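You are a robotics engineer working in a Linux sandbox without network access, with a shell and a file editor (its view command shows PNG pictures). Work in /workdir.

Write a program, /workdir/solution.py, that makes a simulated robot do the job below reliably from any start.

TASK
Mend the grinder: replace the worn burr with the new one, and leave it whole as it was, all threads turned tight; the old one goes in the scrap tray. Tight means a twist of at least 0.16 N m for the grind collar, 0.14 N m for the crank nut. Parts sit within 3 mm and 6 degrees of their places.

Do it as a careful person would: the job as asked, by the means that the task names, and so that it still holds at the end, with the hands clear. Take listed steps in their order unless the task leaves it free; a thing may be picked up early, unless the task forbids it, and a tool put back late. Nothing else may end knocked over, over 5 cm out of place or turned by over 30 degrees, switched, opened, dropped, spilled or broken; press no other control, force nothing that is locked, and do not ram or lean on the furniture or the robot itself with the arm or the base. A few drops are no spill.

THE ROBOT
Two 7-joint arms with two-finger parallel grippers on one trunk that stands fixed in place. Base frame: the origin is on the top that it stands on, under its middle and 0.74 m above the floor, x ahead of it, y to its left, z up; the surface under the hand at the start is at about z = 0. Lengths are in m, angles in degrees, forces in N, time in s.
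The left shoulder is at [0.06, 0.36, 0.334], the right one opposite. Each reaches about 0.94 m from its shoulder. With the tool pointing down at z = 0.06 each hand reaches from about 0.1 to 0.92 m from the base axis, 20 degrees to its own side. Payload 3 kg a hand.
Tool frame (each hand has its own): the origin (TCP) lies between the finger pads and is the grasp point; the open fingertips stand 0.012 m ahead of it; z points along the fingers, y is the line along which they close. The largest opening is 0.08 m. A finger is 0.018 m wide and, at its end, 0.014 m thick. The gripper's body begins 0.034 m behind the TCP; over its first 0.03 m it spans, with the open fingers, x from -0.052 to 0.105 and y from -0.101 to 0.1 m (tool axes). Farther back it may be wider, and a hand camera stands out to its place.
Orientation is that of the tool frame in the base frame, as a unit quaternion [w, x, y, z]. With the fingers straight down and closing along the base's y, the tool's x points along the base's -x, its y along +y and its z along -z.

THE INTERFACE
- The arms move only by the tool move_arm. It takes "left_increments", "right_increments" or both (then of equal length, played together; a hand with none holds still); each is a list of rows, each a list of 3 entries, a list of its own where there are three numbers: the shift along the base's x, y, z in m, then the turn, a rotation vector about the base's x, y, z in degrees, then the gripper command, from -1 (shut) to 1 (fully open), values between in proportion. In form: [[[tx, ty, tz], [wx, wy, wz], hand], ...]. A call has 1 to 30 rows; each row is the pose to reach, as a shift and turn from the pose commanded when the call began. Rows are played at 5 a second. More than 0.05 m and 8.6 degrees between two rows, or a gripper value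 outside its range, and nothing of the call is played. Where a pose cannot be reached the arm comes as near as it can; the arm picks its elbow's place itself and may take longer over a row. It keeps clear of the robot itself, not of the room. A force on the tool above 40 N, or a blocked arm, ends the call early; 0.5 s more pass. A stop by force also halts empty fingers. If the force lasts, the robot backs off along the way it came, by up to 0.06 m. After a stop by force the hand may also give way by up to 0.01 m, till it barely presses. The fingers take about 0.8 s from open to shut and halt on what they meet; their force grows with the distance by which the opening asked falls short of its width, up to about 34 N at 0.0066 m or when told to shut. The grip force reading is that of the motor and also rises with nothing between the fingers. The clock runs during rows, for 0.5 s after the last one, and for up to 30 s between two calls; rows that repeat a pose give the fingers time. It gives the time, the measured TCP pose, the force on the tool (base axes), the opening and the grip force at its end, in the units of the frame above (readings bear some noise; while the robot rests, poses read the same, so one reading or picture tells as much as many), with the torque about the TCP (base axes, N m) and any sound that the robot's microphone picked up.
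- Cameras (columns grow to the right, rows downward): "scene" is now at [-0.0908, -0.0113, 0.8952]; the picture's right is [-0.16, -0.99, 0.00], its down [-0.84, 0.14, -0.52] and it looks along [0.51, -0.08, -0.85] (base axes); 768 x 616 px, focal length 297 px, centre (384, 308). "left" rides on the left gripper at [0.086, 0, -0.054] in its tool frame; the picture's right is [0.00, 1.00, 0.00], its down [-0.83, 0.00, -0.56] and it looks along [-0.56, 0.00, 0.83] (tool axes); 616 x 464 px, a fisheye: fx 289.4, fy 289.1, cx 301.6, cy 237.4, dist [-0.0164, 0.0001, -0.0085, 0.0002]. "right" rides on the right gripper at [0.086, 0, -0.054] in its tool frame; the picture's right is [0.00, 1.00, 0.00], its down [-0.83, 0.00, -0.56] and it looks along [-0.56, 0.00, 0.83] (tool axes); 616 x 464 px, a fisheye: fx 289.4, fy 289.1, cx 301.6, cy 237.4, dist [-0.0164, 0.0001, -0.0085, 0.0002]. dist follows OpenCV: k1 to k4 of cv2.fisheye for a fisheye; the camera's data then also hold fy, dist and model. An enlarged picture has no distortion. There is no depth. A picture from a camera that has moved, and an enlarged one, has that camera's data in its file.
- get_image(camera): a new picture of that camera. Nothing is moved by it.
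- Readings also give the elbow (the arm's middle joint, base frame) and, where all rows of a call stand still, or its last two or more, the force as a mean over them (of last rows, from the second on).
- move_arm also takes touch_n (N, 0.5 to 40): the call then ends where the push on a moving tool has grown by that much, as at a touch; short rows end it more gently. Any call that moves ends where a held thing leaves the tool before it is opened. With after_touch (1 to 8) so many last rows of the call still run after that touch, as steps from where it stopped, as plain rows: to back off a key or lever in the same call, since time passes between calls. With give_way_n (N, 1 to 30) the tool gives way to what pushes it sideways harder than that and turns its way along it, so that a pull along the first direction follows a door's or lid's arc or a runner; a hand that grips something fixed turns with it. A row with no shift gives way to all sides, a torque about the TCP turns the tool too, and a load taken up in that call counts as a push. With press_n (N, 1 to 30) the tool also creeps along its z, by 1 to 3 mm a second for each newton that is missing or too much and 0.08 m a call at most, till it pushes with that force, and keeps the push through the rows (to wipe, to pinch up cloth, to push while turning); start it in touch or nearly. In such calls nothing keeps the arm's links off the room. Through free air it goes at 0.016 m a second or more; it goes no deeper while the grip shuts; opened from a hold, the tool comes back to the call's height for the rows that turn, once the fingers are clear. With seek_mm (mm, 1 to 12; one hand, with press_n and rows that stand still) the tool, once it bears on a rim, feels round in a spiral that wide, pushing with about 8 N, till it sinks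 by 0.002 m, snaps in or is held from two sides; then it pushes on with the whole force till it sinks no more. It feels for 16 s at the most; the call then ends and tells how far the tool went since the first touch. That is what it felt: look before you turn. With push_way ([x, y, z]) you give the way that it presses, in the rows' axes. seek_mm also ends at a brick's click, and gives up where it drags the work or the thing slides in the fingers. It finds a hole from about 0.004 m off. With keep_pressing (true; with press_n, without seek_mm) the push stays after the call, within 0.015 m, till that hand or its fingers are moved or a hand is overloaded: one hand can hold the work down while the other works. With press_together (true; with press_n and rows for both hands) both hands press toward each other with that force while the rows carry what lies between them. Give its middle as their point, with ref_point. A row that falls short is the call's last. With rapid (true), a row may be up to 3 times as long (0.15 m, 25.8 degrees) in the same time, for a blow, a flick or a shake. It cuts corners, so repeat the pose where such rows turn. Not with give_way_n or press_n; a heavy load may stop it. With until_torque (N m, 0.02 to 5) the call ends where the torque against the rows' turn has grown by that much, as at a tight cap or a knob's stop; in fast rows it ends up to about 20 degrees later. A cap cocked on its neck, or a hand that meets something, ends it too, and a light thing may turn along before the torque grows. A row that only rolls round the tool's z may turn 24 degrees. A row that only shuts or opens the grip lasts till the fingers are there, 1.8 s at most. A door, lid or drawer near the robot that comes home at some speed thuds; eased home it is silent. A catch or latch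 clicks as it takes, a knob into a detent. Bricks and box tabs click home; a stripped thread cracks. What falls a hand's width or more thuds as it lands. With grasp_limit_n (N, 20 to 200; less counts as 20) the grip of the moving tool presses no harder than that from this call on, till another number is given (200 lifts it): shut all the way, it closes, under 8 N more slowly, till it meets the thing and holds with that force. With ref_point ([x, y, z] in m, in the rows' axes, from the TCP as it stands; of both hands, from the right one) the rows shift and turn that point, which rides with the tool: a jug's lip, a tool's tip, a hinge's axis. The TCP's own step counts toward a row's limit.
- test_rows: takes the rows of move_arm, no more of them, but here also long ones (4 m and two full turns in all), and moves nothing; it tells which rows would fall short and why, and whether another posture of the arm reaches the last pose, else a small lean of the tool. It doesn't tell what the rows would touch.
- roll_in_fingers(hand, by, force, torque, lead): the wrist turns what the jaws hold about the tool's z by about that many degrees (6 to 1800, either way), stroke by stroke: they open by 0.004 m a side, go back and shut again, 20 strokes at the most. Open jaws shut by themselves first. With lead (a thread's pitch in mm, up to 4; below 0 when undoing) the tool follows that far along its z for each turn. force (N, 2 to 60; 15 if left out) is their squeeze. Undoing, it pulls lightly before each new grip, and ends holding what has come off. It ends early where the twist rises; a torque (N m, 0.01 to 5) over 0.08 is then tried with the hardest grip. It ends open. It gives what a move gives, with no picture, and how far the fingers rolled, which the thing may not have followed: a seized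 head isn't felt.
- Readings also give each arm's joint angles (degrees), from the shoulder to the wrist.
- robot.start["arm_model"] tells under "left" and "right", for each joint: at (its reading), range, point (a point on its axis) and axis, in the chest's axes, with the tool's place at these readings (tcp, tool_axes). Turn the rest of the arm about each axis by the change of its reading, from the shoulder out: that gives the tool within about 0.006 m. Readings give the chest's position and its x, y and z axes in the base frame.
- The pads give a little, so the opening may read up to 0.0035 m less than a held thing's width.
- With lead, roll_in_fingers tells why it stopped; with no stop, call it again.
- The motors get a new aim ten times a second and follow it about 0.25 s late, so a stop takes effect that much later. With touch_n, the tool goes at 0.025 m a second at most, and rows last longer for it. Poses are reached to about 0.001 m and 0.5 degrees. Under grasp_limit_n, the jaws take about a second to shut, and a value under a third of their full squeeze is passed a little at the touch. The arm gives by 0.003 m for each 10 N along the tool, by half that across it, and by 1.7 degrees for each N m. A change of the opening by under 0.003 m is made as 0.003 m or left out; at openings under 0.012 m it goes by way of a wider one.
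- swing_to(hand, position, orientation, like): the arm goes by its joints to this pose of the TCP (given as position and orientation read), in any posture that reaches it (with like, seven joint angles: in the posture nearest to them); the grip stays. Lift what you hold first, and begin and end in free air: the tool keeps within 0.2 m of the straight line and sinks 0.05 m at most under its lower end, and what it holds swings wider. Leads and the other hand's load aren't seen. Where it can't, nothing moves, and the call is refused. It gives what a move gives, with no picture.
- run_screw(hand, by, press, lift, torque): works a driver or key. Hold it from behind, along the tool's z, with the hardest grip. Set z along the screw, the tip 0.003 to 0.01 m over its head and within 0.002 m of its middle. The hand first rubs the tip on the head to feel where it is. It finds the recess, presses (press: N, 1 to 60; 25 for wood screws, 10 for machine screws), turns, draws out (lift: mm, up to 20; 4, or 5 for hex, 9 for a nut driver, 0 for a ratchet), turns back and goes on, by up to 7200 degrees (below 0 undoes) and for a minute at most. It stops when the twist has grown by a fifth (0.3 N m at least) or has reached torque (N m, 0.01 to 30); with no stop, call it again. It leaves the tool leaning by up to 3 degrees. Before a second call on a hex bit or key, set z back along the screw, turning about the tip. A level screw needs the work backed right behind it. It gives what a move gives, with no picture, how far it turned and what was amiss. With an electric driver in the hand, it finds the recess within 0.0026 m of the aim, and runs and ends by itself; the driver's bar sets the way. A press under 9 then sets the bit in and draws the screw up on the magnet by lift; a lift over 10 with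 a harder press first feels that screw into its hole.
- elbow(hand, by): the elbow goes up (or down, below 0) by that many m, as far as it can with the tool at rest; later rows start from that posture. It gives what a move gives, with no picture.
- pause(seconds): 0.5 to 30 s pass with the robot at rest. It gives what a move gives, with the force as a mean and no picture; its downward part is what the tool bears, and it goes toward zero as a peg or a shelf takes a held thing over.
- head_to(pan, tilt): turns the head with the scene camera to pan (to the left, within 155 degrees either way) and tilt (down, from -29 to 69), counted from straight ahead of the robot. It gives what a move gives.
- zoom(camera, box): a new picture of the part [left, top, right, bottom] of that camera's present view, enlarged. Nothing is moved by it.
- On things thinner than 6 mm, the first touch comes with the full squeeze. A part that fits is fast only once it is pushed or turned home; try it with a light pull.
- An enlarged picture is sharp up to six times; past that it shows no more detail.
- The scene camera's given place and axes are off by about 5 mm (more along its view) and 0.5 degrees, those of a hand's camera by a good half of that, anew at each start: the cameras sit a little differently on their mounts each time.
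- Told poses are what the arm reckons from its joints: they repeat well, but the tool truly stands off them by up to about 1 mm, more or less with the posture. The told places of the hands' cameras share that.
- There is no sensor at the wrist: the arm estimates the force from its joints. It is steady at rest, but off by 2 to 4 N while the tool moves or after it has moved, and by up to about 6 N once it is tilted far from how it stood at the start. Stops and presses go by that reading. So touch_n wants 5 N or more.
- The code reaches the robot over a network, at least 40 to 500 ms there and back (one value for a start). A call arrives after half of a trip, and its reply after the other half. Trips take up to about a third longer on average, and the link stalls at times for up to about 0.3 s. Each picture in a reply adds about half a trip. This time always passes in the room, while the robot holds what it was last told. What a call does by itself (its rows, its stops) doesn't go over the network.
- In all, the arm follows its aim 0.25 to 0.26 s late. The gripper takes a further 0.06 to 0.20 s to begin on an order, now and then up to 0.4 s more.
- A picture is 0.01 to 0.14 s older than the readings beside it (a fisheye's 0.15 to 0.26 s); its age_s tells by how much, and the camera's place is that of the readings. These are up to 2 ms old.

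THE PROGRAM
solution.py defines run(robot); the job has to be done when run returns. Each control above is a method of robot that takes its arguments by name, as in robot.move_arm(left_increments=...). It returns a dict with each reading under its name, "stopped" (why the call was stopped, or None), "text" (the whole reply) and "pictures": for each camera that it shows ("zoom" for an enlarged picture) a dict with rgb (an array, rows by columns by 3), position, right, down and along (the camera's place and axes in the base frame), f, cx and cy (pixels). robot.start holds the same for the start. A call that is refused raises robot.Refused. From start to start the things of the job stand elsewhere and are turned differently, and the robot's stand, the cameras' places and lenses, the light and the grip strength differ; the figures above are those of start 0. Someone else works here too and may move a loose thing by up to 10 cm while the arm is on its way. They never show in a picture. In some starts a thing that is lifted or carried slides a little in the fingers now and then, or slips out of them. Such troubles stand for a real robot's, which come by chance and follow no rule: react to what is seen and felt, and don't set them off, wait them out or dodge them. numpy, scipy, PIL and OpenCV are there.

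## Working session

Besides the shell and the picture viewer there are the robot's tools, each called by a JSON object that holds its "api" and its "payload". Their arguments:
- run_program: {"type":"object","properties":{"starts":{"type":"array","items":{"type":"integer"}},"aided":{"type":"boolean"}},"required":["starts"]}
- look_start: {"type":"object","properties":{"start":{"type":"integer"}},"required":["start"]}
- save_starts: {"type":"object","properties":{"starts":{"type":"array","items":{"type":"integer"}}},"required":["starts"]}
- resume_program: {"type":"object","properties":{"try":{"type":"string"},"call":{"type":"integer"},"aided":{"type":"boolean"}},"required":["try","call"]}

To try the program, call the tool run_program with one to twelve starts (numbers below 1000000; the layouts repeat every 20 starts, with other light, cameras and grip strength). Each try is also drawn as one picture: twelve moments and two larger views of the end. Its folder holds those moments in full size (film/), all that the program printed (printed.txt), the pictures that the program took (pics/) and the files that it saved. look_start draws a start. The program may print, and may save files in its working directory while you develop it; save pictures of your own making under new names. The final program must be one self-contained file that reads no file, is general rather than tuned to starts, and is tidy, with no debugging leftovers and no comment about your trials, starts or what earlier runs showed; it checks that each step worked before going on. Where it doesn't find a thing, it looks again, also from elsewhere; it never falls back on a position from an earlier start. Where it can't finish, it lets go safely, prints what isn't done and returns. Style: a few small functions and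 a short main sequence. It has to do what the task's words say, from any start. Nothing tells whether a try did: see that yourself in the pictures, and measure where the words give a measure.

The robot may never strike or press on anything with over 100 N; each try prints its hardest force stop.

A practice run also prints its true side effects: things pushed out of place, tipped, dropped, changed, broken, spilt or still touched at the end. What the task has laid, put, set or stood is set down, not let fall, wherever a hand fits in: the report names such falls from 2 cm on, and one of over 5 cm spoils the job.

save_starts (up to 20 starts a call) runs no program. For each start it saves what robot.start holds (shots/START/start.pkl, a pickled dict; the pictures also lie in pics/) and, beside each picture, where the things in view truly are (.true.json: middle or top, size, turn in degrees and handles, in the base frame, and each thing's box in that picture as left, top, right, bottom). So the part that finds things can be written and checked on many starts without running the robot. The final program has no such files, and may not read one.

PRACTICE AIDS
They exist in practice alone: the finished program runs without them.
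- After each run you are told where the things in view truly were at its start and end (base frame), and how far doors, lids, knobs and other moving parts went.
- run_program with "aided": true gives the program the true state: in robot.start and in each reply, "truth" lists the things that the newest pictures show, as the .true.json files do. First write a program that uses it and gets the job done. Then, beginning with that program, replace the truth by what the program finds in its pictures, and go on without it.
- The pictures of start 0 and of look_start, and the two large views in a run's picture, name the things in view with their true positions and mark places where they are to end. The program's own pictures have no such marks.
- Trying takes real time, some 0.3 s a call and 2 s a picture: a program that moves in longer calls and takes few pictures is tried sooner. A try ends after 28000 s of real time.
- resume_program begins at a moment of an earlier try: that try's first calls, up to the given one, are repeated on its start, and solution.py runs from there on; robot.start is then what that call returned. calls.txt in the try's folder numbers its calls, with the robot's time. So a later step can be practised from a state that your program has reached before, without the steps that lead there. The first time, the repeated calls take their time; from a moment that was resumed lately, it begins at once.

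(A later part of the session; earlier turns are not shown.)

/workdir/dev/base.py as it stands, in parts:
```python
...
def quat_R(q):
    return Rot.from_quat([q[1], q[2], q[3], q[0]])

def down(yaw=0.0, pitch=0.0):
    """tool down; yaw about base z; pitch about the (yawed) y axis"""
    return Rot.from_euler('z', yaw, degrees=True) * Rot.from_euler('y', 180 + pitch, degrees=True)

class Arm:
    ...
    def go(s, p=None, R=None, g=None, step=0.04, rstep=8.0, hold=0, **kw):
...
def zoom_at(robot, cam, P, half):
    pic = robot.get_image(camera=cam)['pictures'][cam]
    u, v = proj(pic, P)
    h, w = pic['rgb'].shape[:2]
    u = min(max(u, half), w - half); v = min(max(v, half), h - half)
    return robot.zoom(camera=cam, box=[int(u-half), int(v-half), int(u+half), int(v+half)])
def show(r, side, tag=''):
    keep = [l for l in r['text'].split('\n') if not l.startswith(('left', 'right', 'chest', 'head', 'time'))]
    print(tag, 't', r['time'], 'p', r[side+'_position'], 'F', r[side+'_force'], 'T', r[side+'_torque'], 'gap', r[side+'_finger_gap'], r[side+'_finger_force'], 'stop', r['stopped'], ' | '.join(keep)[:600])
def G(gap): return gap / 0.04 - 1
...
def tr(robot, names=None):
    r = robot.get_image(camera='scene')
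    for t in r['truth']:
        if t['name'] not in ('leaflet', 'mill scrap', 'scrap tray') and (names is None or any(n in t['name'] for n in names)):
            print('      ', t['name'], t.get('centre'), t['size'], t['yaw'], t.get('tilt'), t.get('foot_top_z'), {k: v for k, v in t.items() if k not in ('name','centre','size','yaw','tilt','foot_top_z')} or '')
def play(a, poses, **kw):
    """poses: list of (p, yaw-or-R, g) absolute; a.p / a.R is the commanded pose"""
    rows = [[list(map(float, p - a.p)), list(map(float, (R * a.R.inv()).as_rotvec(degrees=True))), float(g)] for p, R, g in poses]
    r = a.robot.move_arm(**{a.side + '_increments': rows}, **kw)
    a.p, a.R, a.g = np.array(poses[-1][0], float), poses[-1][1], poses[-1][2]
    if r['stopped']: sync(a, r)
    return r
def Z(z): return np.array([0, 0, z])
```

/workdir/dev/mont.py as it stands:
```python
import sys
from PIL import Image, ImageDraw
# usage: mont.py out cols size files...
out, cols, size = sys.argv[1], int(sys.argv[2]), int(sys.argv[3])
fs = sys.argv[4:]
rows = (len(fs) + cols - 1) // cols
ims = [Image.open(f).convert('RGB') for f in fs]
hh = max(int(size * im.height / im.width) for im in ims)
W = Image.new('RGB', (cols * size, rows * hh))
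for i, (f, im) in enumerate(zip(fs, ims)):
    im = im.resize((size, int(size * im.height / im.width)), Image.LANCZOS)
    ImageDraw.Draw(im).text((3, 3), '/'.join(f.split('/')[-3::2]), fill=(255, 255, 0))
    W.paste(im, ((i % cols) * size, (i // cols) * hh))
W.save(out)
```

```bash
cd /workdir && cat >> dev/base.py <<'EOF'
def turn(a, p, y0, y1, t0, t1, g=None):
    """move with yaw / tilt interpolation"""
    g = a.g if g is None else g
    p0 = a.p.copy(); p = np.array(p, float)
    n = int(max(1, np.ceil(np.linalg.norm(p - p0) / 0.04), np.ceil(np.hypot(y1 - y0, t1 - t0) / 8)))
    P = [(p0 + (p - p0) * k / n, down(y0 + (y1 - y0) * k / n, t0 + (t1 - t0) * k / n), g) for k in range(1, n + 1)]
    for i in range(0, n, 30):
        r = play(a, P[i:i + 30])
    return r
EOF
cat > dev/e1.py <<'EOF'
def run(robot):
    R = Arm(robot, 'right'); R.g = G(0.016)
    c = np.array([0.37, 0.0, 0.0])
    S = lambda r, t: show(r, 'right', t)
    S(R.go(c + Z(0.26), down(220), step=0.02), 'lift')
    zoom_at(robot, 'right', c + Z(0.21), 110)
    nut = np.array([0.42, -0.16, 0])
    S(turn(R, nut + Z(0.26), 220, 90, 0, 0), 'over')
    S(R.go(nut + Z(0.025)), 'low')
    S(R.go(nut + Z(0.008), touch_n=6), 'touch')
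    S(R.go(g=G(0.045), hold=1), 'open'); tr(robot, ['nut'])
    R.go(nut + Z(0.26))
    S(turn(R, c + Z(0.25), 90, 90, 0, 45), 'over')
    zoom_at(robot, 'right', c + Z(0.18), 70)
    S(R.go(c + Z(0.184), step=0.02, touch_n=8), 'down')
    S(R.go(g=-1, hold=1), 'shut')
    zoom_at(robot, 'right', c + Z(0.18), 70)
    S(R.go(c + Z(0.19), step=0.005), 'lift'); tr(robot, ['crank', 'burr'])
    S(R.go(c + Z(0.24), step=0.01), 'lift'); tr(robot, ['crank', 'burr'])
    zoom_at(robot, 'right', c + Z(0.2), 70)
    cr = np.array([0.35, -0.25, 0])
    S(R.go(cr + Z(0.24)), 'over')
    S(R.go(cr + Z(0.035)), 'low')
    S(R.go(cr + Z(0.010), touch_n=6), 'touch'); tr(robot, ['crank'])
    S(R.go(g=G(0.045), hold=1), 'open'); tr(robot, ['crank'])
    R.go(cr + Z(0.08))
    zoom_at(robot, 'right', cr + [0, -0.03, 0.01], 110)
    R.go(cr + Z(0.25), g=1)
    for name, zg, zb, y in (('cover', 0.165, 0.145, -0.14), ('hopper', 0.141, 0.110, -0.06)):
        S(R.go(c + Z(0.25), g=1), 'over')
        zoom_at(robot, 'right', c + Z(zg), 80)
        S(R.go(c + Z(zg), step=0.02, touch_n=8), 'down')
        S(R.go(g=G(0.053), hold=1), 'shut')
        zoom_at(robot, 'right', c + Z(zg), 120)
        for dz in (0.003, 0.006, 0.012):
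            S(R.go(c + Z(zg + dz), step=0.005), 'lift %.3f' % (zg + dz))
        tr(robot, ['hopper', 'collar'])
        S(R.go(c + Z(zg + 0.21 - zb), step=0.01), 'lift'); tr(robot, [name])
        zoom_at(robot, 'right', c + Z(0.2), 120)
        sp = np.array([0.2, y, 0])
        S(R.go(sp + Z(0.25)), 'over')
        S(R.go(sp + Z(zg - zb + 0.012)), 'low')
        S(R.go(sp + Z(zg - zb - 0.006), touch_n=6), 'touch')
        S(R.go(g=1, hold=1), 'open'); tr(robot, [name])
        R.go(sp + Z(0.25))
    S(R.go(c + Z(0.25), g=1), 'over')
    zoom_at(robot, 'right', c + Z(0.12), 80)
    tr(robot)
EOF
cat dev/base.py dev/e1.py > solution.py; sed -n 18,25p runs/006_start1/calls.txt
```

```text
18 67.5 s move_arm
19 67.6 s get_image
20 68.7 s move_arm
21 75.4 s move_arm
22 76.6 s move_arm
23 76.8 s get_image
24 77.0 s get_image
25 77.2 s zoom
```

{"api": "resume_program", "payload": {"try": "runs/006_start1", "call": 22, "aided": true}}

```text
start 1: the program ran to its end; ended at 161 s after 78 calls; force stops 0; side effects: none; picture: runs/007_start1/film.png
truly, at the start (base frame, m): new burr middle [0.223, -0.244, 0.052], turned 174.0 degrees; hopper cover middle [0.37, 0.0, 0.155], turned -90.0 degrees; grinder crank middle [0.37, -0.038, 0.188], turned -90.0 degrees; grind collar middle [0.37, 0.0, 0.101], turned -90.0 degrees; copper hopper middle [0.37, 0.0, 0.131], turned -90.0 degrees; crank nut middle [0.37, 0.0, 0.189], turned -90.0 degrees; mill scrap top [0.441, 0.25, 0.004], turned -62.0 degrees; leaflet middle [0.609, -0.261, 0.133], turned -90.0 degrees; scrap tray middle [0.441, 0.25, 0.018], turned -62.0 degrees
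truly, at the end (base frame, m): new burr middle [0.223, -0.244, 0.052], turned 174.0 degrees; grinding ring middle [0.37, 0.0, 0.091], turned -90.0 degrees; hopper cover middle [0.2, -0.14, 0.01], turned -90.0 degrees; grinder crank middle [0.35, -0.288, 0.021], turned -90.0 degrees; grind collar middle [0.37, 0.0, 0.101], turned -90.0 degrees; copper hopper middle [0.199, -0.06, 0.021], turned -90.0 degrees; crank nut middle [0.421, -0.16, 0.008], turned -127.0 degrees; worn burr middle [0.37, 0.0, 0.128], turned -90.0 degrees; mill scrap top [0.441, 0.25, 0.004], turned -62.0 degrees; scrap tray middle [0.441, 0.25, 0.018], turned -62.0 degrees; leaflet middle [0.609, -0.261, 0.133], turned -90.0 degrees
top None 
lift 0.147 t 145.4 p [0.37, 0.0009, 0.1475] F [-2.1, -1.0, 0.8] T [0.0, -0.08, 0.14] gap 0.0577 37.8 stop None heard: pop
lift 0.153 t 146.4 p [0.3699, 0.0004, 0.1529] F [-2.5, -0.4, -0.2] T [-0.19, -0.09, 0.24] gap 0.0577 37.6 stop None 
       hopper cover [0.2, -0.14, 0.01] [0.058, 0.057, 0.019] -90.0 0 [0.0, 0.019] 
       grind collar [0.37, 0.0, 0.101] [0.058, 0.058, 0.034] -90.0 0 [0.084, 0.118] 
       copper hopper [0.37, 0.0, 0.143] [0.058, 0.058, 0.042] -90.0 0 [0.122, 0.164] 
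lift t 149.1 p [0.3698, 0.0003, 0.2412] F [-1.5, -0.9, 0.8] T [-0.08, -0.1, 0.2] gap 0.0577 37.4 stop None 
       hopper cover [0.2, -0.14, 0.01] [0.058, 0.057, 0.019] -90.0 0 [0.0, 0.019] 
       copper hopper [0.37, 0.0, 0.232] [0.058, 0.058, 0.042] -90.0 0 [0.211, 0.253] 
over t 151.3 p [0.1995, -0.0596, 0.2499] F [-3.1, 0.0, 0.1] T [-0.04, -0.07, 0.23] gap 0.0577 37.6 stop None 
low t 153.3 p [0.1995, -0.0595, 0.0425] F [-2.4, -0.8, -0.8] T [-0.08, -0.01, 0.32] gap 0.0577 37.4 stop None 
touch t 154.8 p [0.1995, -0.0596, 0.0307] F [-2.8, -0.9, -1.1] T [-0.06, -0.04, 0.37] gap 0.0577 36.7 stop stopped in row 1 (right hand): the force on the tool changed by as much as was asked; the commanded pose now lies on the row's line, as far along as the tool got stopped in row 1 (right hand): the force on the tool changed by as much as was asked; the commanded pose now lies on the row's line, as far along as the tool got
open t 156.1 p [0.1994, -0.0597, 0.0307] F [-2.8, -0.9, -0.6] T [-0.07, -0.03, 0.38] gap 0.0795 0.1 stop None 
       hopper cover [0.2, -0.14, 0.01] [0.058, 0.057, 0.019] -90.0 0 [0.0, 0.019] 
       copper hopper [0.199, -0.06, 0.021] [0.058, 0.058, 0.042] -90.0 0 [0.0, 0.042] 
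over t 160.5 p [0.3698, 0.0007, 0.2505] F [-3.5, -1.1, 1.1] T [-0.13, -0.08, 0.33] gap 0.0795 0.1 stop None 
       new burr [0.223, -0.244, 0.052] [0.028, 0.026, 0.104] 174.0 0 [0.0, 0.104] 
       grinding ring [0.37, 0.0, 0.091] [0.042, 0.041, 0.03] -90.0 0 [0.076, 0.106] 
       hopper cover [0.2, -0.14, 0.01] [0.058, 0.057, 0.019] -90.0 0 [0.0, 0.019] 
       grinder crank [0.35, -0.288, 0.021] [0.099, 0.024, 0.044] -90.0 2 [-0.003, 0.045] 
       grind collar [0.37, 0.0, 0.101] [0.058, 0.058, 0.034] -90.0 0 [0.084, 0.118] 
       copper hopper [0.199, -0.06, 0.021] [0.058, 0.058, 0.042] -90.0 0 [0.0, 0.042] 
       crank nut [0.421, -0.16, 0.008] [0.025, 0.024, 0.016] -127.0 0 [0.0, 0.016] 
       worn burr [0.37, 0.0, 0.128] [0.028, 0.026, 0.104] -90.0 0 [0.076, 0.18]
```

```bash
cd /workdir; d=$(ls -d runs/* | tail -1); echo $d; cat $d/printed.txt | cut -c1-200; tail -3 $d/calls.txt;  python3 dev/mont.py /tmp/b.png 4 450 $d/pics/*_zoom.png
```

```text
runs/007_start1
lift t 78.1 p [0.37, 0.0001, 0.2608] F [-3.1, -1.4, -0.4] T [0.18, -0.18, 0.02] gap 0.0235 36.7 stop None 
over t 82.5 p [0.4204, -0.16, 0.2602] F [-1.3, -2.1, -0.1] T [0.17, -0.12, 0.12] gap 0.0235 37.4 stop None 
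low t 84.4 p [0.42, -0.1604, 0.0254] F [-3.1, -2.2, 0.3] T [0.23, -0.22, 0.15] gap 0.0235 37.1 stop None 
touch t 85.8 p [0.4205, -0.1604, 0.0138] F [-2.7, -1.9, 2.0] T [0.19, 0.02, -0.04] gap 0.0235 37.2 stop stopped in row 1 (right hand): the force on the tool changed by as much as was asked; the comman
open t 87.3 p [0.4204, -0.1604, 0.0138] F [-2.7, -2.0, 2.0] T [0.18, 0.02, -0.05] gap 0.0454 0.1 stop None 
       crank nut [0.421, -0.16, 0.008] [0.025, 0.024, 0.016] -127.0 0 [0.0, 0.016] 
over t 91.4 p [0.3703, 0.0011, 0.2504] F [-2.5, -0.5, 2.5] T [0.07, 0.02, 0.24] gap 0.0454 0.2 stop None 
down t 95.1 p [0.3695, 0.0006, 0.1844] F [-1.2, -1.6, 0.8] T [-0.19, 0.07, 0.16] gap 0.0454 0.0 stop None 
shut t 96.6 p [0.3696, 0.0007, 0.1845] F [-1.0, -1.4, 1.0] T [-0.14, 0.07, 0.15] gap 0.023 37.9 stop None 
lift t 98.0 p [0.3696, 0.0007, 0.1905] F [-2.5, -1.8, 0.7] T [0.0, -0.04, 0.26] gap 0.023 37.7 stop None 
       new burr [0.223, -0.244, 0.052] [0.028, 0.026, 0.104] 174.0 0 [0.0, 0.104] 
       grinder crank [0.369, -0.039, 0.193] [0.099, 0.024, 0.044] -90.0 5 [0.167, 0.219] 
       crank nut [0.421, -0.16, 0.008] [0.025, 0.024, 0.016] -127.0 0 [0.0, 0.016] 
       worn burr [0.37, 0.0, 0.128] [0.028, 0.026, 0.104] -90.0 0 [0.076, 0.18] 
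lift t 99.9 p [0.3697, 0.0005, 0.2408] F [-1.4, -0.4, 0.6] T [-0.3, 0.01, 0.22] gap 0.023 38.2 stop None 
       new burr [0.223, -0.244, 0.052] [0.028, 0.026, 0.104] 174.0 0 [0.0, 0.104] 
       grinder crank [0.37, -0.039, 0.244] [0.099, 0.024, 0.044] -90.0 4 [0.218, 0.27] 
       crank nut [0.421, -0.16, 0.008] [0.025, 0.024, 0.016] -127.0 0 [0.0, 0.016] 
       worn burr [0.37, 0.0, 0.128] [0.028, 0.026, 0.104] -90.0 0 [0.076, 0.18] 
over t 102.6 p [0.3495, -0.2499, 0.2404] F [-2.1, -2.6, 0.1] T [0.12, 0.17, 0.38] gap 0.023 38.1 stop None 
low t 104.4 p [0.3498, -0.249, 0.0342] F [-2.8, -0.8, 0.2] T [-0.07, -0.03, 0.26] gap 0.023 37.9 stop None 
touch t 106.2 p [0.3496, -0.2496, 0.0161] F [-0.3, -0.6, 2.4] T [0.1, 0.1, 0.18] gap 0.023 38.4 stop stopped in row 1 (right hand): the force on the tool changed by as much as was asked; the commanded
       grinder crank [0.35, -0.288, 0.023] [0.099, 0.024, 0.044] -90.0 0 [0.0, 0.045] 
       crank nut [0.421, -0.16, 0.008] [0.025, 0.024, 0.016] -127.0 0 [0.0, 0.016] 
open t 107.8 p [0.3497, -0.2496, 0.016] F [-0.6, -0.7, 2.8] T [0.11, 0.08, 0.22] gap 0.0451 0.1 stop None 
       grinder crank [0.35, -0.288, 0.021] [0.099, 0.024, 0.044] -90.0 2 [-0.003, 0.045] 
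       crank nut [0.421, -0.16, 0.008] [0.025, 0.024, 0.016] -127.0 0 [0.0, 0.016] 
over t 113.3 p [0.3704, 0.0007, 0.2494] F [-0.6, -1.1, -0.9] T [-0.17, -0.01, 0.27] gap 0.0801 0.0 stop None 
down t 117.8 p [0.3704, 0.0, 0.1655] F [-1.8, -1.1, 2.9] T [0.23, -0.05, 0.15] gap 0.0801 0.0 stop None 
shut t 119.2 p [0.3702, 0.0001, 0.1656] F [-2.1, -1.0, 2.8] T [0.23, -0.11, 0.17] gap 0.0563 24.2 stop None 
lift 0.168 t 120.5 p [0.37, 0.0002, 0.1686] F [-1.4, -1.1, 1.8] T [0.06, 0.0, 0.12] gap 0.0563 23.6 stop None 
lift 0.171 t 121.4 p [0.3698, -0.0002, 0.171] F [-1.8, -1.2, 1.1] T [0.03, 0.02, 0.19] gap 0.056 22.6 stop None 
lift 0.177 t 122.4 p [0.3699, -0.0004, 0.1772] F [-1.2, -2.5, 1.3] T [0.14, 0.04, 0.18] gap 0.056 23.4 stop None 
       hopper cover [0.37, 0.0, 0.166] [0.058, 0.057, 0.019] -90.0 0 [0.157, 0.176] 
       grind collar [0.37, 0.0, 0.101] [0.058, 0.058, 0.034] -90.0 0 [0.084, 0.118] 
       copper hopper [0.37, 0.0, 0.131] [0.058, 0.058, 0.042] -90.0 0 [0.11, 0.152] 
lift t 124.5 p [0.3702, -0.0002, 0.2304] F [-1.9, -0.7, -0.2] T [-0.12, -0.09, 0.3] gap 0.056 23.2 stop None 
       hopper cover [0.37, 0.0, 0.22] [0.058, 0.057, 0.019] -90.0 0 [0.21, 0.229] 
over t 127.1 p [0.2, -0.1402, 0.2498] F [-1.7, -0.7, -1.0] T [-0.2, -0.08, 0.32] gap 0.056 23.6 stop None 
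low t 129.1 p [0.2005, -0.1403, 0.032] F [-1.4, -0.3, 1.5] T [-0.15, 0.07, 0.11] gap 0.056 23.7 stop None 
touch t 130.6 p [0.2006, -0.1405, 0.0202] F [-0.4, -0.2, 1.1] T [-0.2, 0.01, 0.08] gap 0.056 23.7 stop stopped in row 1 (right hand): the force on the tool changed by as much as was asked; the command
open t 131.8 p [0.2002, -0.1395, 0.0202] F [-0.7, -0.1, 0.1] T [-0.21, 0.06, 0.13] gap 0.0801 0.2 stop None 
       hopper cover [0.2, -0.14, 0.01] [0.058, 0.057, 0.019] -90.0 0 [0.0, 0.019] 
over t 135.9 p [0.3702, 0.0006, 0.2505] F [-2.7, -0.9, 1.6] T [-0.08, -0.09, 0.23] gap 0.0801 0.1 stop None 
down t 141.3 p [0.3694, 0.0003, 0.1405] F [-2.2, -2.5, 1.0] T [0.03, -0.1, 0.3] gap 0.0801 0.1 stop None 
shut t 143.2 p [0.3699, 0.0004, 0.1407] F [-1.8, -2.7, 0.9] T [0.02, -0.09, 0.28] gap 0.0574 36.7 stop None 
lift 0.144 t 144.4 p [0.3699, 0.0003, 0.1408] F [-0.2, 0.1, -9.1] T [0.03, -0.13, 0.27] gap 0.0574 37.1 stop None 
lift 0.147 t 145.4 p [0.37, 0.0009, 0.1475] F [-2.1, -1.0, 0.8] T [0.0, -0.08, 0.14] gap 0.0577 37.8 stop None heard: pop
lift 0.153 t 146.4 p [0.3699, 0.0004, 0.1529] F [-2.5, -0.4, -0.2] T [-0.19, -0.09, 0.24] gap 0.0577 37.6 stop None 
       hopper cover [0.2, -0.14, 0.01] [0.058, 0.057, 0.019] -90.0 0 [0.0, 0.019] 
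       grind collar [0.37, 0.0, 0.101] [0.058, 0.058, 0.034] -90.0 0 [0.084, 0.118] 
       copper hopper [0.37, 0.0, 0.143] [0.058, 0.058, 0.042] -90.0 0 [0.122, 0.164] 
lift t 149.1 p [0.3698, 0.0003, 0.2412] F [-1.5, -0.9, 0.8] T [-0.08, -0.1, 0.2] gap 0.0577 37.4 stop None 
       hopper cover [0.2, -0.14, 0.01] [0.058, 0.057, 0.019] -90.0 0 [0.0, 0.019] 
       copper hopper [0.37, 0.0, 0.232] [0.058, 0.058, 0.042] -90.0 0 [0.211, 0.253] 
over t 151.3 p [0.1995, -0.0596, 0.2499] F [-3.1, 0.0, 0.1] T [-0.04, -0.07, 0.23] gap 0.0577 37.6 stop None 
low t 153.3 p [0.1995, -0.0595, 0.0425] F [-2.4, -0.8, -0.8] T [-0.08, -0.01, 0.32] gap 0.0577 37.4 stop None 
touch t 154.8 p [0.1995, -0.0596, 0.0307] F [-2.8, -0.9, -1.1] T [-0.06, -0.04, 0.37] gap 0.0577 36.7 stop stopped in row 1 (right hand): the force on the tool changed by as much as was asked; the com
open t 156.1 p [0.1994, -0.0597, 0.0307] F [-2.8, -0.9, -0.6] T [-0.07, -0.03, 0.38] gap 0.0795 0.1 stop None 
       hopper cover [0.2, -0.14, 0.01] [0.058, 0.057, 0.019] -90.0 0 [0.0, 0.019] 
       copper hopper [0.199, -0.06, 0.021] [0.058, 0.058, 0.042] -90.0 0 [0.0, 0.042] 
over t 160.5 p [0.3698, 0.0007, 0.2505] F [-3.5, -1.1, 1.1] T [-0.13, -0.08, 0.33] gap 0.0795 0.1 stop None 
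       new burr [0.223, -0.244, 0.052] [0.028, 0.026, 0.104] 174.0 0 [0.0, 0.104] 
       grinding ring [0.37, 0.0, 0.091] [0.042, 0.041, 0.03] -90.0 0 [0.076, 0.106] 
       hopper cover [0.2, -0.14, 0.01] [0.058, 0.057, 0.019] -90.0 0 [0.0, 0.019] 
       grinder crank [0.35, -0.288, 0.021] [0.099, 0.024, 0.044] -90.0 2 [-0.003, 0.045] 
       grind collar [0.37, 0.0, 0.101] [0.058, 0.058, 0.034] -90.0 0 [0.084, 0.118] 
       copper hopper [0.199, -0.06, 0.021] [0.058, 0.058, 0.042] -90.0 0 [0.0, 0.042] 
       crank nut [0.421, -0.16, 0.008] [0.025, 0.024, 0.016] -127.0 0 [0.0, 0.016] 
       worn burr [0.37, 0.0, 0.128] [0.028, 0.026, 0.104] -90.0 0 [0.076, 0.18] 
98 160.6 s get_image
99 160.8 s zoom
100 161.1 s get_image
```

View /tmp/b.png

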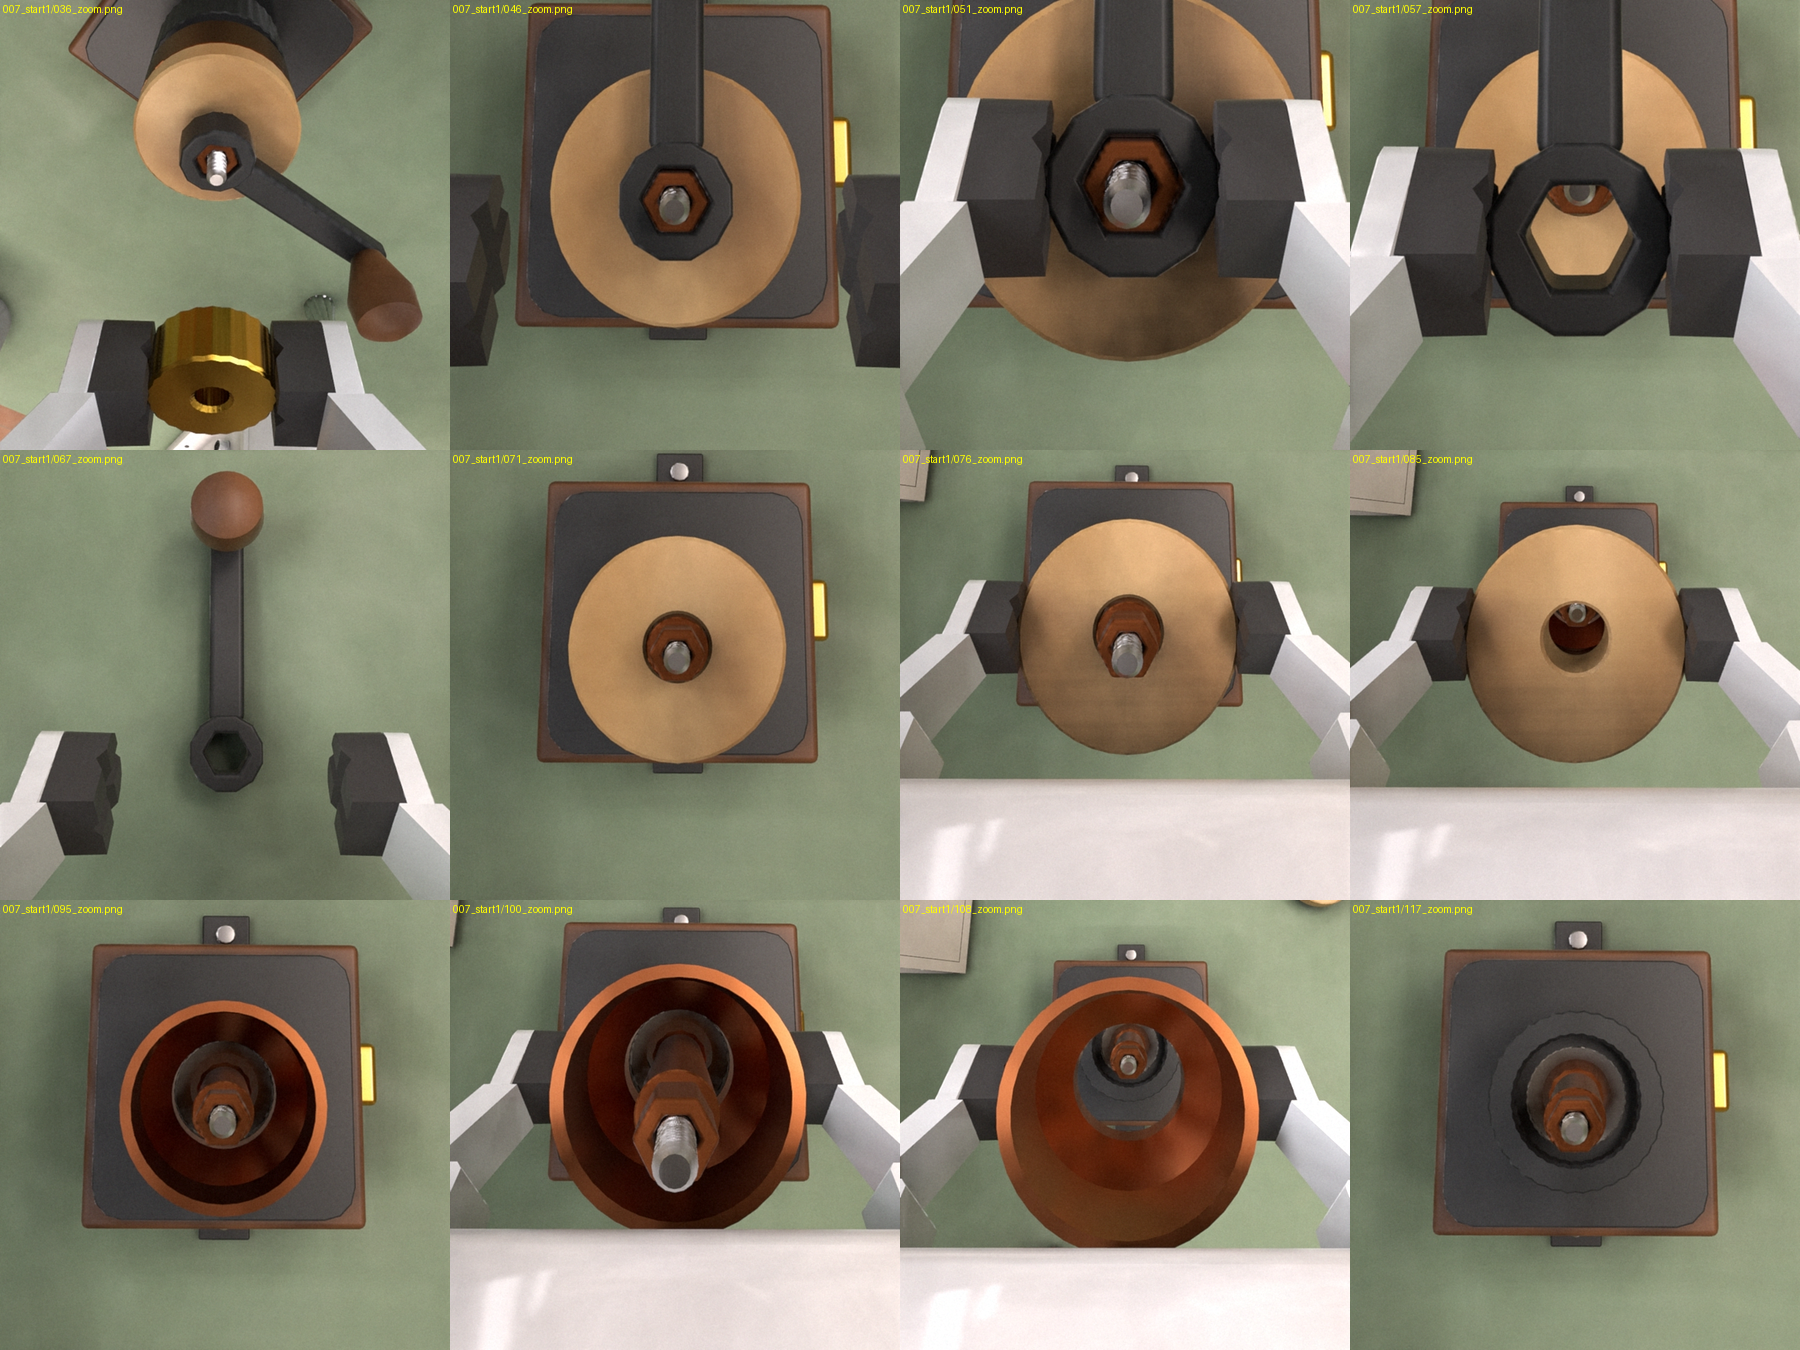

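```bash
cd /workdir
cat >> dev/base.py <<'EOF'
def show(r, side, tag=''):
    keep = [l for l in r['text'].split('\n') if not l.startswith(('left', 'right', 'chest', 'head', 'time', 'stopped'))]
    print(tag, 't', r['time'], r[side+'_position'], 'F', r[side+'_force'], 'T', r[side+'_torque'], 'gap', r[side+'_finger_gap'], r[side+'_finger_force'], (r['stopped'] or '')[:75], ' | '.join(keep)[:300])
def tr(robot, names):
    r = robot.get_image(camera='scene')
    for t in r['truth']:
        if any(t['name'].endswith(n) for n in names):
            print('      ', t['name'], t.get('centre'), t['yaw'], t.get('tilt'), t.get('foot_top_z'))
def yaw_of(r, side):
    y = quat_R(r[side + '_orientation']).as_matrix()[:, 1]
    return np.degrees(np.arctan2(-y[0], y[1]))
EOF
cat > dev/e1.py <<'EOF'
def run(robot):
    R = Arm(robot, 'right'); R.g = 1
    c = np.array([0.37, 0.0, 0.0])
    R.p = c + Z(0.25); R.R = down(90, 45)
    S = lambda r, t: show(r, 'right', t + ' yaw %.1f' % yaw_of(r, 'right'))
    z = 0.107
    S(R.go(c + Z(z + 0.02), step=0.03), 'down')
    S(R.go(c + Z(z), step=0.02, touch_n=8), 'down')
    zoom_at(robot, 'right', c + Z(0.14), 130)
    y0, y1 = 30, 150
    y = 90
    for i in range(14):
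        turn(R, c + Z(z), y, y0, 45, 45, g=G(0.070))
        S(R.go(g=G(0.050), hold=1), 'shut')
        if i == 0:
            for k in range(4):
                S(turn(R, c + Z(z), y0 + 2 * k, y0 + 2 * k + 2, 45, 45), ' small')
            r = turn(R, c + Z(z + 0.0005), y0 + 8, y1, 45, 45)
        else:
            r = turn(R, c + Z(z + 0.0005), y0, y1, 45, 45)
        S(r, 'stroke %d' % i); y = y1
        z = r['right_position'][2]
        tr(robot, ['collar'])
        r2 = play(R, [(c + Z(z + 0.003), down(y, 45), R.g)] * 3); S(r2, '   pull')
        if r2['right_position'][2] > z + 0.0018: break
        play(R, [(c + Z(z), down(y, 45), R.g), (c + Z(z), down(y, 45), G(0.070))])
    zoom_at(robot, 'right', c + Z(0.14), 130)
EOF
cat dev/base.py dev/e1.py > solution.py; sed -n 94,100p runs/007_start1/calls.txt
```

```text
94 156.1 s move_arm
95 156.2 s get_image
96 158.1 s move_arm
97 160.5 s move_arm
98 160.6 s get_image
99 160.8 s zoom
100 161.1 s get_image
```

{"api": "resume_program", "payload": {"try": "runs/007_start1", "call": 97, "aided": true}}

```text
start 1: the program ran to its end; ended at 272 s after 63 calls; force stops 0; side effects: mill collar is still touched; picture: runs/008_start1/film.png
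truly, at the start (base frame, m): new burr middle [0.223, -0.244, 0.052], turned 174.0 degrees; hopper cover middle [0.37, 0.0, 0.155], turned -90.0 degrees; grinder crank middle [0.37, -0.038, 0.188], turned -90.0 degrees; grind collar middle [0.37, 0.0, 0.101], turned -90.0 degrees; copper hopper middle [0.37, 0.0, 0.131], turned -90.0 degrees; crank nut middle [0.37, 0.0, 0.189], turned -90.0 degrees; mill scrap top [0.441, 0.25, 0.004], turned -62.0 degrees; leaflet middle [0.609, -0.261, 0.133], turned -90.0 degrees; scrap tray middle [0.441, 0.25, 0.018], turned -62.0 degrees
truly, at the end (base frame, m): new burr middle [0.223, -0.244, 0.052], turned 174.0 degrees; grinding ring middle [0.37, 0.0, 0.091], turned -90.0 degrees; hopper cover middle [0.2, -0.14, 0.01], turned -90.0 degrees; grinder crank middle [0.35, -0.288, 0.021], turned -90.0 degrees; grind collar middle [0.371, 0.0, 0.11], turned -88.0 degrees; copper hopper middle [0.199, -0.06, 0.021], turned -90.0 degrees; crank nut middle [0.421, -0.16, 0.008], turned -127.0 degrees; worn burr middle [0.37, 0.0, 0.128], turned -90.0 degrees; mill scrap top [0.441, 0.25, 0.004], turned -62.0 degrees; scrap tray middle [0.441, 0.25, 0.018], turned -62.0 degrees; leaflet middle [0.609, -0.261, 0.133], turned -90.0 degrees
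 collar [0.37, 0.0, 0.103] -90.0 0 [0.086, 0.12]
   pull yaw 150.1 t 201.3 [0.3692, 0.0004, 0.1103] F [-2.9, 1.6, -8.6] T [-0.19, 0.08, -0.06] gap 0.0571 37.4  
shut yaw 30.0 t 207.9 [0.3706, 0.0003, 0.11] F [-2.2, -2.7, -0.9] T [0.14, 0.08, 0.05] gap 0.0571 37.5  
stroke 3 yaw 150.3 t 211.5 [0.3693, 0.0001, 0.1105] F [-4.9, -2.0, 2.0] T [-0.1, -0.08, 0.26] gap 0.0571 37.6  
       grind collar [0.37, 0.0, 0.104] 30.0 0 [0.087, 0.121]
   pull yaw 150.3 t 213.0 [0.3693, 0.0001, 0.1106] F [-5.4, 0.3, -5.5] T [-0.08, -0.13, 0.27] gap 0.0571 37.6  
shut yaw 29.9 t 219.6 [0.3708, 0.0, 0.1107] F [-1.0, -2.2, 0.4] T [0.1, -0.06, 0.01] gap 0.0574 37.6  
stroke 4 yaw 150.3 t 223.3 [0.369, 0.0001, 0.1111] F [-3.8, -1.0, 0.9] T [-0.17, -0.03, 0.1] gap 0.0574 37.9  
       grind collar [0.37, 0.0, 0.104] 151.0 0 [0.087, 0.121]
   pull yaw 150.2 t 224.8 [0.369, 0.0001, 0.1111] F [-4.1, 1.8, -8.9] T [-0.14, -0.1, 0.14] gap 0.0574 37.7  
shut yaw 29.9 t 230.9 [0.3709, 0.0, 0.1111] F [-0.6, -2.8, 0.7] T [0.1, -0.06, -0.07] gap 0.0571 38.1  
stroke 5 yaw 150.5 t 234.6 [0.3693, 0.0003, 0.1119] F [-5.5, -2.8, 2.0] T [-0.25, -0.04, 0.12] gap 0.0571 37.6  
       grind collar [0.37, 0.0, 0.105] -88.0 0 [0.088, 0.122]
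   pull yaw 150.4 t 236.0 [0.3693, 0.0002, 0.1119] F [-5.2, 1.6, -8.9] T [-0.23, -0.15, 0.1] gap 0.0571 37.7  
shut yaw 30.1 t 242.8 [0.3706, 0.0002, 0.1117] F [-1.9, -2.0, 0.3] T [0.2, 0.06, 0.31] gap 0.0574 38.1  
stroke 6 yaw 150.4 t 246.5 [0.3692, -0.0003, 0.1125] F [-5.2, -1.8, 1.6] T [-0.2, -0.09, 0.03] gap 0.0574 37.5  
       grind collar [0.37, 0.0, 0.106] 32.0 0 [0.089, 0.123]
   pull yaw 150.4 t 247.9 [0.3693, -0.0003, 0.1125] F [-5.2, 1.8, -8.8] T [-0.2, -0.21, 0.05] gap 0.0574 37.8  
shut yaw 30.2 t 254.8 [0.3704, -0.0001, 0.1126] F [-1.4, -1.2, 0.3] T [0.05, 0.01, 0.23] gap 0.0577 37.9  
stroke 7 yaw 150.3 t 258.4 [0.3697, -0.0, 0.1131] F [-4.0, -4.6, 1.9] T [-0.14, -0.1, 0.16] gap 0.0577 37.5  
       grind collar [0.37, 0.0, 0.106] 152.0 0 [0.089, 0.123]
   pull yaw 150.3 t 259.9 [0.3697, -0.0001, 0.1132] F [-3.8, 0.0, -9.0] T [-0.16, -0.15, 0.15] gap 0.0577 38.1  
shut yaw 29.8 t 266.8 [0.3705, 0.0001, 0.1128] F [-0.4, -1.3, 0.2] T [-0.04, 0.15, 0.1] gap 0.0568 37.5  
stroke 8 yaw 150.1 t 270.5 [0.3697, 0.0004, 0.1137] F [-4.1, -2.9, 1.7] T [0.06, -0.12, 0.24] gap 0.0568 38.1  
       grind collar [0.37, 0.0, 0.107] -88.0 0 [0.09, 0.124]
   pull yaw 149.9 t 271.9 [0.3706, 0.0003, 0.1167] F [-1.9, -1.5, -0.2] T [0.06, -0.04, 0.2] gap 0.0568 38.0
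```

```bash
cd /workdir && head -9 runs/008_start1/printed.txt | cut -c1-170; tail -4 runs/008_start1/calls.txt; cat > dev/e1.py <<'EOF'
def run(robot):
    R = Arm(robot, 'right'); R.g = G(0.050)
    c = np.array([0.37, 0.0, 0.0])
    R.p = c + Z(0.1167); R.R = down(150, 45)
    S = lambda r, t: show(r, 'right', t)
    R.go(c + Z(0.23), step=0.015)
    sp = np.array([0.2, 0.02, 0])
    turn(R, sp + Z(0.23), 150, 90, 45, 45)
    R.go(sp + Z(0.035)); S(R.go(sp + Z(0.017), touch_n=6), 'touch'); R.go(g=1); R.go(sp + Z(0.25))
    R.go(c + Z(0.22), g=G(0.06))
    zoom_at(robot, 'right', c + Z(0.12), 80)
    R.go(c + Z(0.12), step=0.03)
    S(R.go(c + Z(0.105), touch_n=8), 'down')
    S(R.go(g=G(0.034), hold=1), 'shut')
    zoom_at(robot, 'right', c + Z(0.14), 130)
    S(R.go(c + Z(0.11), step=0.005), 'lift')
    S(R.go(c + Z(0.235), step=0.015), 'lift'); tr(robot, ['ring', 'worn burr', 'collar'])
    zoom_at(robot, 'right', c + Z(0.2), 100)
    sp = np.array([0.2, 0.10, 0])
    R.go(sp + Z(0.235)); R.go(sp + Z(0.04)); S(R.go(sp + Z(0.022), touch_n=6), 'touch'); R.go(g=G(0.06)); R.go(sp + Z(0.25))
    R.go(c + Z(0.22), g=G(0.04))
    zoom_at(robot, 'right', c + Z(0.12), 80)
    turn(R, c + Z(0.22), 90, 90, 45, 0)
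    zoom_at(robot, 'right', c + Z(0.13), 110)
    R.go(c + Z(0.168), step=0.02)
    S(R.go(g=-1, hold=1), 'shut')
    zoom_at(robot, 'right', c + Z(0.12), 130)
    S(R.go(c + Z(0.175), step=0.005), 'lift')
    S(R.go(c + Z(0.30), step=0.015), 'lift'); tr(robot, ['ring', 'worn burr'])
    zoom_at(robot, 'right', c + Z(0.22), 110)
    sp = np.array([0.441, 0.25, 0])
    R.go(sp + Z(0.30)); R.go(sp + Z(0.11)); S(R.go(sp + Z(0.09), touch_n=6), 'touch'); R.go(g=G(0.04)); R.go(sp + Z(0.25)); tr(robot, ['worn burr'])
    turn(R, c + Z(0.25), 90, 90, 0, 45)
    zoom_at(robot, 'right', c + Z(0.12), 80)
    turn(R, c + Z(0.21), 90, 90, 45, 0)
    zoom_at(robot, 'right', c + Z(0.13), 130)
    zoom_at(robot, 'right', c + Z(0.185), 52)
EOF
cat dev/base.py dev/e1.py > solution.py
```

```text
down yaw 90.1 t 162.3 [0.3694, 0.0005, 0.1275] F [0.2, -2.2, 0.5] T [0.03, 0.19, 0.29] gap 0.0795 0.0  
down yaw 90.2 t 163.8 [0.3694, 0.0002, 0.1069] F [-0.6, -2.5, -0.9] T [-0.17, -0.12, 0.07] gap 0.0795 0.1  
shut yaw 30.2 t 168.4 [0.3703, -0.0, 0.1079] F [-1.5, -4.9, -0.9] T [-0.03, 0.13, 0.09] gap 0.0571 38.1  
 small yaw 31.4 t 169.3 [0.3703, -0.0001, 0.1079] F [-1.4, -4.4, -1.3] T [-0.02, 0.17, -0.21] gap 0.0571 37.9  
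 small yaw 33.6 t 170.1 [0.3703, -0.0, 0.108] F [-1.4, -3.7, 0.1] T [0.11, -0.03, -0.23] gap 0.0571 37.6  
 small yaw 35.8 t 171.0 [0.3702, -0.0, 0.108] F [-1.5, -3.8, 0.6] T [0.11, -0.05, -0.25] gap 0.0571 37.5  
 small yaw 37.3 t 171.8 [0.3702, -0.0, 0.108] F [-0.4, -4.6, 0.2] T [0.13, 0.08, -0.46] gap 0.0571 37.9  
stroke 0 yaw 150.1 t 175.3 [0.3696, -0.0002, 0.1086] F [-3.3, -5.7, 6.8] T [0.1, 0.1, -0.11] gap 0.0571 37.9  
       grind collar [0.37, 0.0, 0.102] 30.0 0 [0.085, 0.119]
157 270.6 s get_image
158 271.9 s move_arm
159 272.1 s get_image
160 272.3 s zoom
```

{"api": "resume_program", "payload": {"try": "runs/008_start1", "call": 158, "aided": true}}

```text
start 1: the program ran to its end; ended at 325 s after 53 calls; force stops 3, the hardest at 43 N; side effects: none; picture: runs/009_start1/film.png
truly, at the start (base frame, m): new burr middle [0.223, -0.244, 0.052], turned 174.0 degrees; hopper cover middle [0.37, 0.0, 0.155], turned -90.0 degrees; grinder crank middle [0.37, -0.038, 0.188], turned -90.0 degrees; grind collar middle [0.37, 0.0, 0.101], turned -90.0 degrees; copper hopper middle [0.37, 0.0, 0.131], turned -90.0 degrees; crank nut middle [0.37, 0.0, 0.189], turned -90.0 degrees; mill scrap top [0.441, 0.25, 0.004], turned -62.0 degrees; leaflet middle [0.609, -0.261, 0.133], turned -90.0 degrees; scrap tray middle [0.441, 0.25, 0.018], turned -62.0 degrees
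truly, at the end (base frame, m): new burr middle [0.223, -0.244, 0.052], turned 174.0 degrees; grinding ring middle [0.442, 0.251, 0.019], turned -57.0 degrees; hopper cover middle [0.2, -0.14, 0.01], turned -90.0 degrees; grinder crank middle [0.35, -0.288, 0.021], turned -90.0 degrees; grind collar middle [0.2, 0.02, 0.017], turned -148.0 degrees; copper hopper middle [0.199, -0.06, 0.021], turned -90.0 degrees; crank nut middle [0.421, -0.16, 0.008], turned -127.0 degrees; worn burr middle [0.441, 0.25, 0.056], turned 23.0 degrees; mill scrap top [0.438, 0.249, 0.004], turned -62.0 degrees; scrap tray middle [0.438, 0.249, 0.018], turned -62.0 degrees; leaflet middle [0.609, -0.261, 0.133], turned -90.0 degrees
touch t 279.8 [0.2003, 0.0205, 0.0235] F [-2.4, 0.2, 2.1] T [-0.24, -0.23, 0.28] gap 0.0571 38.4 stopped in row 1 (right hand): the force on the tool changed by as much as  
down t 287.9 [0.3701, -0.0006, 0.1046] F [-3.2, -0.8, 0.0] T [-0.01, -0.17, 0.37] gap 0.0599 0.1  
shut t 289.3 [0.3701, -0.0006, 0.1047] F [-3.4, -1.1, 0.0] T [0.0, -0.19, 0.4] gap 0.0498 38.2  
lift t 290.8 [0.3701, -0.0006, 0.1047] F [-0.4, 4.4, -17.0] T [-0.04, -0.23, 0.37] gap 0.0498 37.9  
lift t 291.7 [0.3701, -0.0006, 0.1047] F [-3.4, -0.6, -0.1] T [0.09, -0.22, 0.44] gap 0.0498 37.8 stopped in row 2 (right hand): the force on the tool passed its limit at 42 stops so far: 1, the hardest at 42 N
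       grinding ring [0.37, 0.0, 0.091] -90.0 0 [0.076, 0.106]
       grind collar [0.2, 0.02, 0.017] -148.0 0 [0.0, 0.034]
       worn burr [0.37, 0.0, 0.128] -90.0 0 [0.076, 0.18]
touch t 295.4 [0.37, -0.0003, 0.1044] F [-2.4, -1.0, 0.4] T [0.02, -0.05, 0.45] gap 0.0498 37.9 stopped in row 1 (right hand): the force on the tool changed by as much as  stops so far: 3, the hardest at 43 N
shut t 305.5 [0.3702, -0.0001, 0.1675] F [-1.0, -2.1, 1.7] T [0.09, -0.01, 0.11] gap 0.0146 37.9  stops so far: 3, the hardest at 43 N
lift t 306.9 [0.3697, -0.0002, 0.1743] F [-1.5, -0.6, -0.3] T [0.07, -0.07, 0.02] gap 0.0146 38.1  stops so far: 3, the hardest at 43 N
lift t 309.4 [0.3696, -0.0006, 0.3001] F [-3.6, -0.3, -4.0] T [-0.13, -0.3, 0.03] gap 0.0146 37.5  stops so far: 3, the hardest at 43 N
       grinding ring [0.37, 0.0, 0.219] -58.0 0 [0.204, 0.234]
       worn burr [0.37, 0.0, 0.26] 22.0 0 [0.208, 0.313]
touch t 317.0 [0.4411, 0.2504, 0.0957] F [-3.0, -2.4, -0.7] T [0.26, -0.07, 0.14] gap 0.0146 38.0 stopped in row 1 (right hand): the force on the tool changed by as much as  stops so far: 3, the hardest at 43 N
       worn burr [0.441, 0.25, 0.056] 23.0 0 [0.004, 0.108]
```

```bash
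cd /workdir; d=$(ls -d runs/* | tail -1); echo $d; tail -3 $d/calls.txt;  python3 dev/mont.py /tmp/b.png 5 380 $d/pics/*_zoom.png
```

```text
runs/009_start1
209 324.4 s zoom
210 324.7 s get_image
211 324.9 s zoom
```

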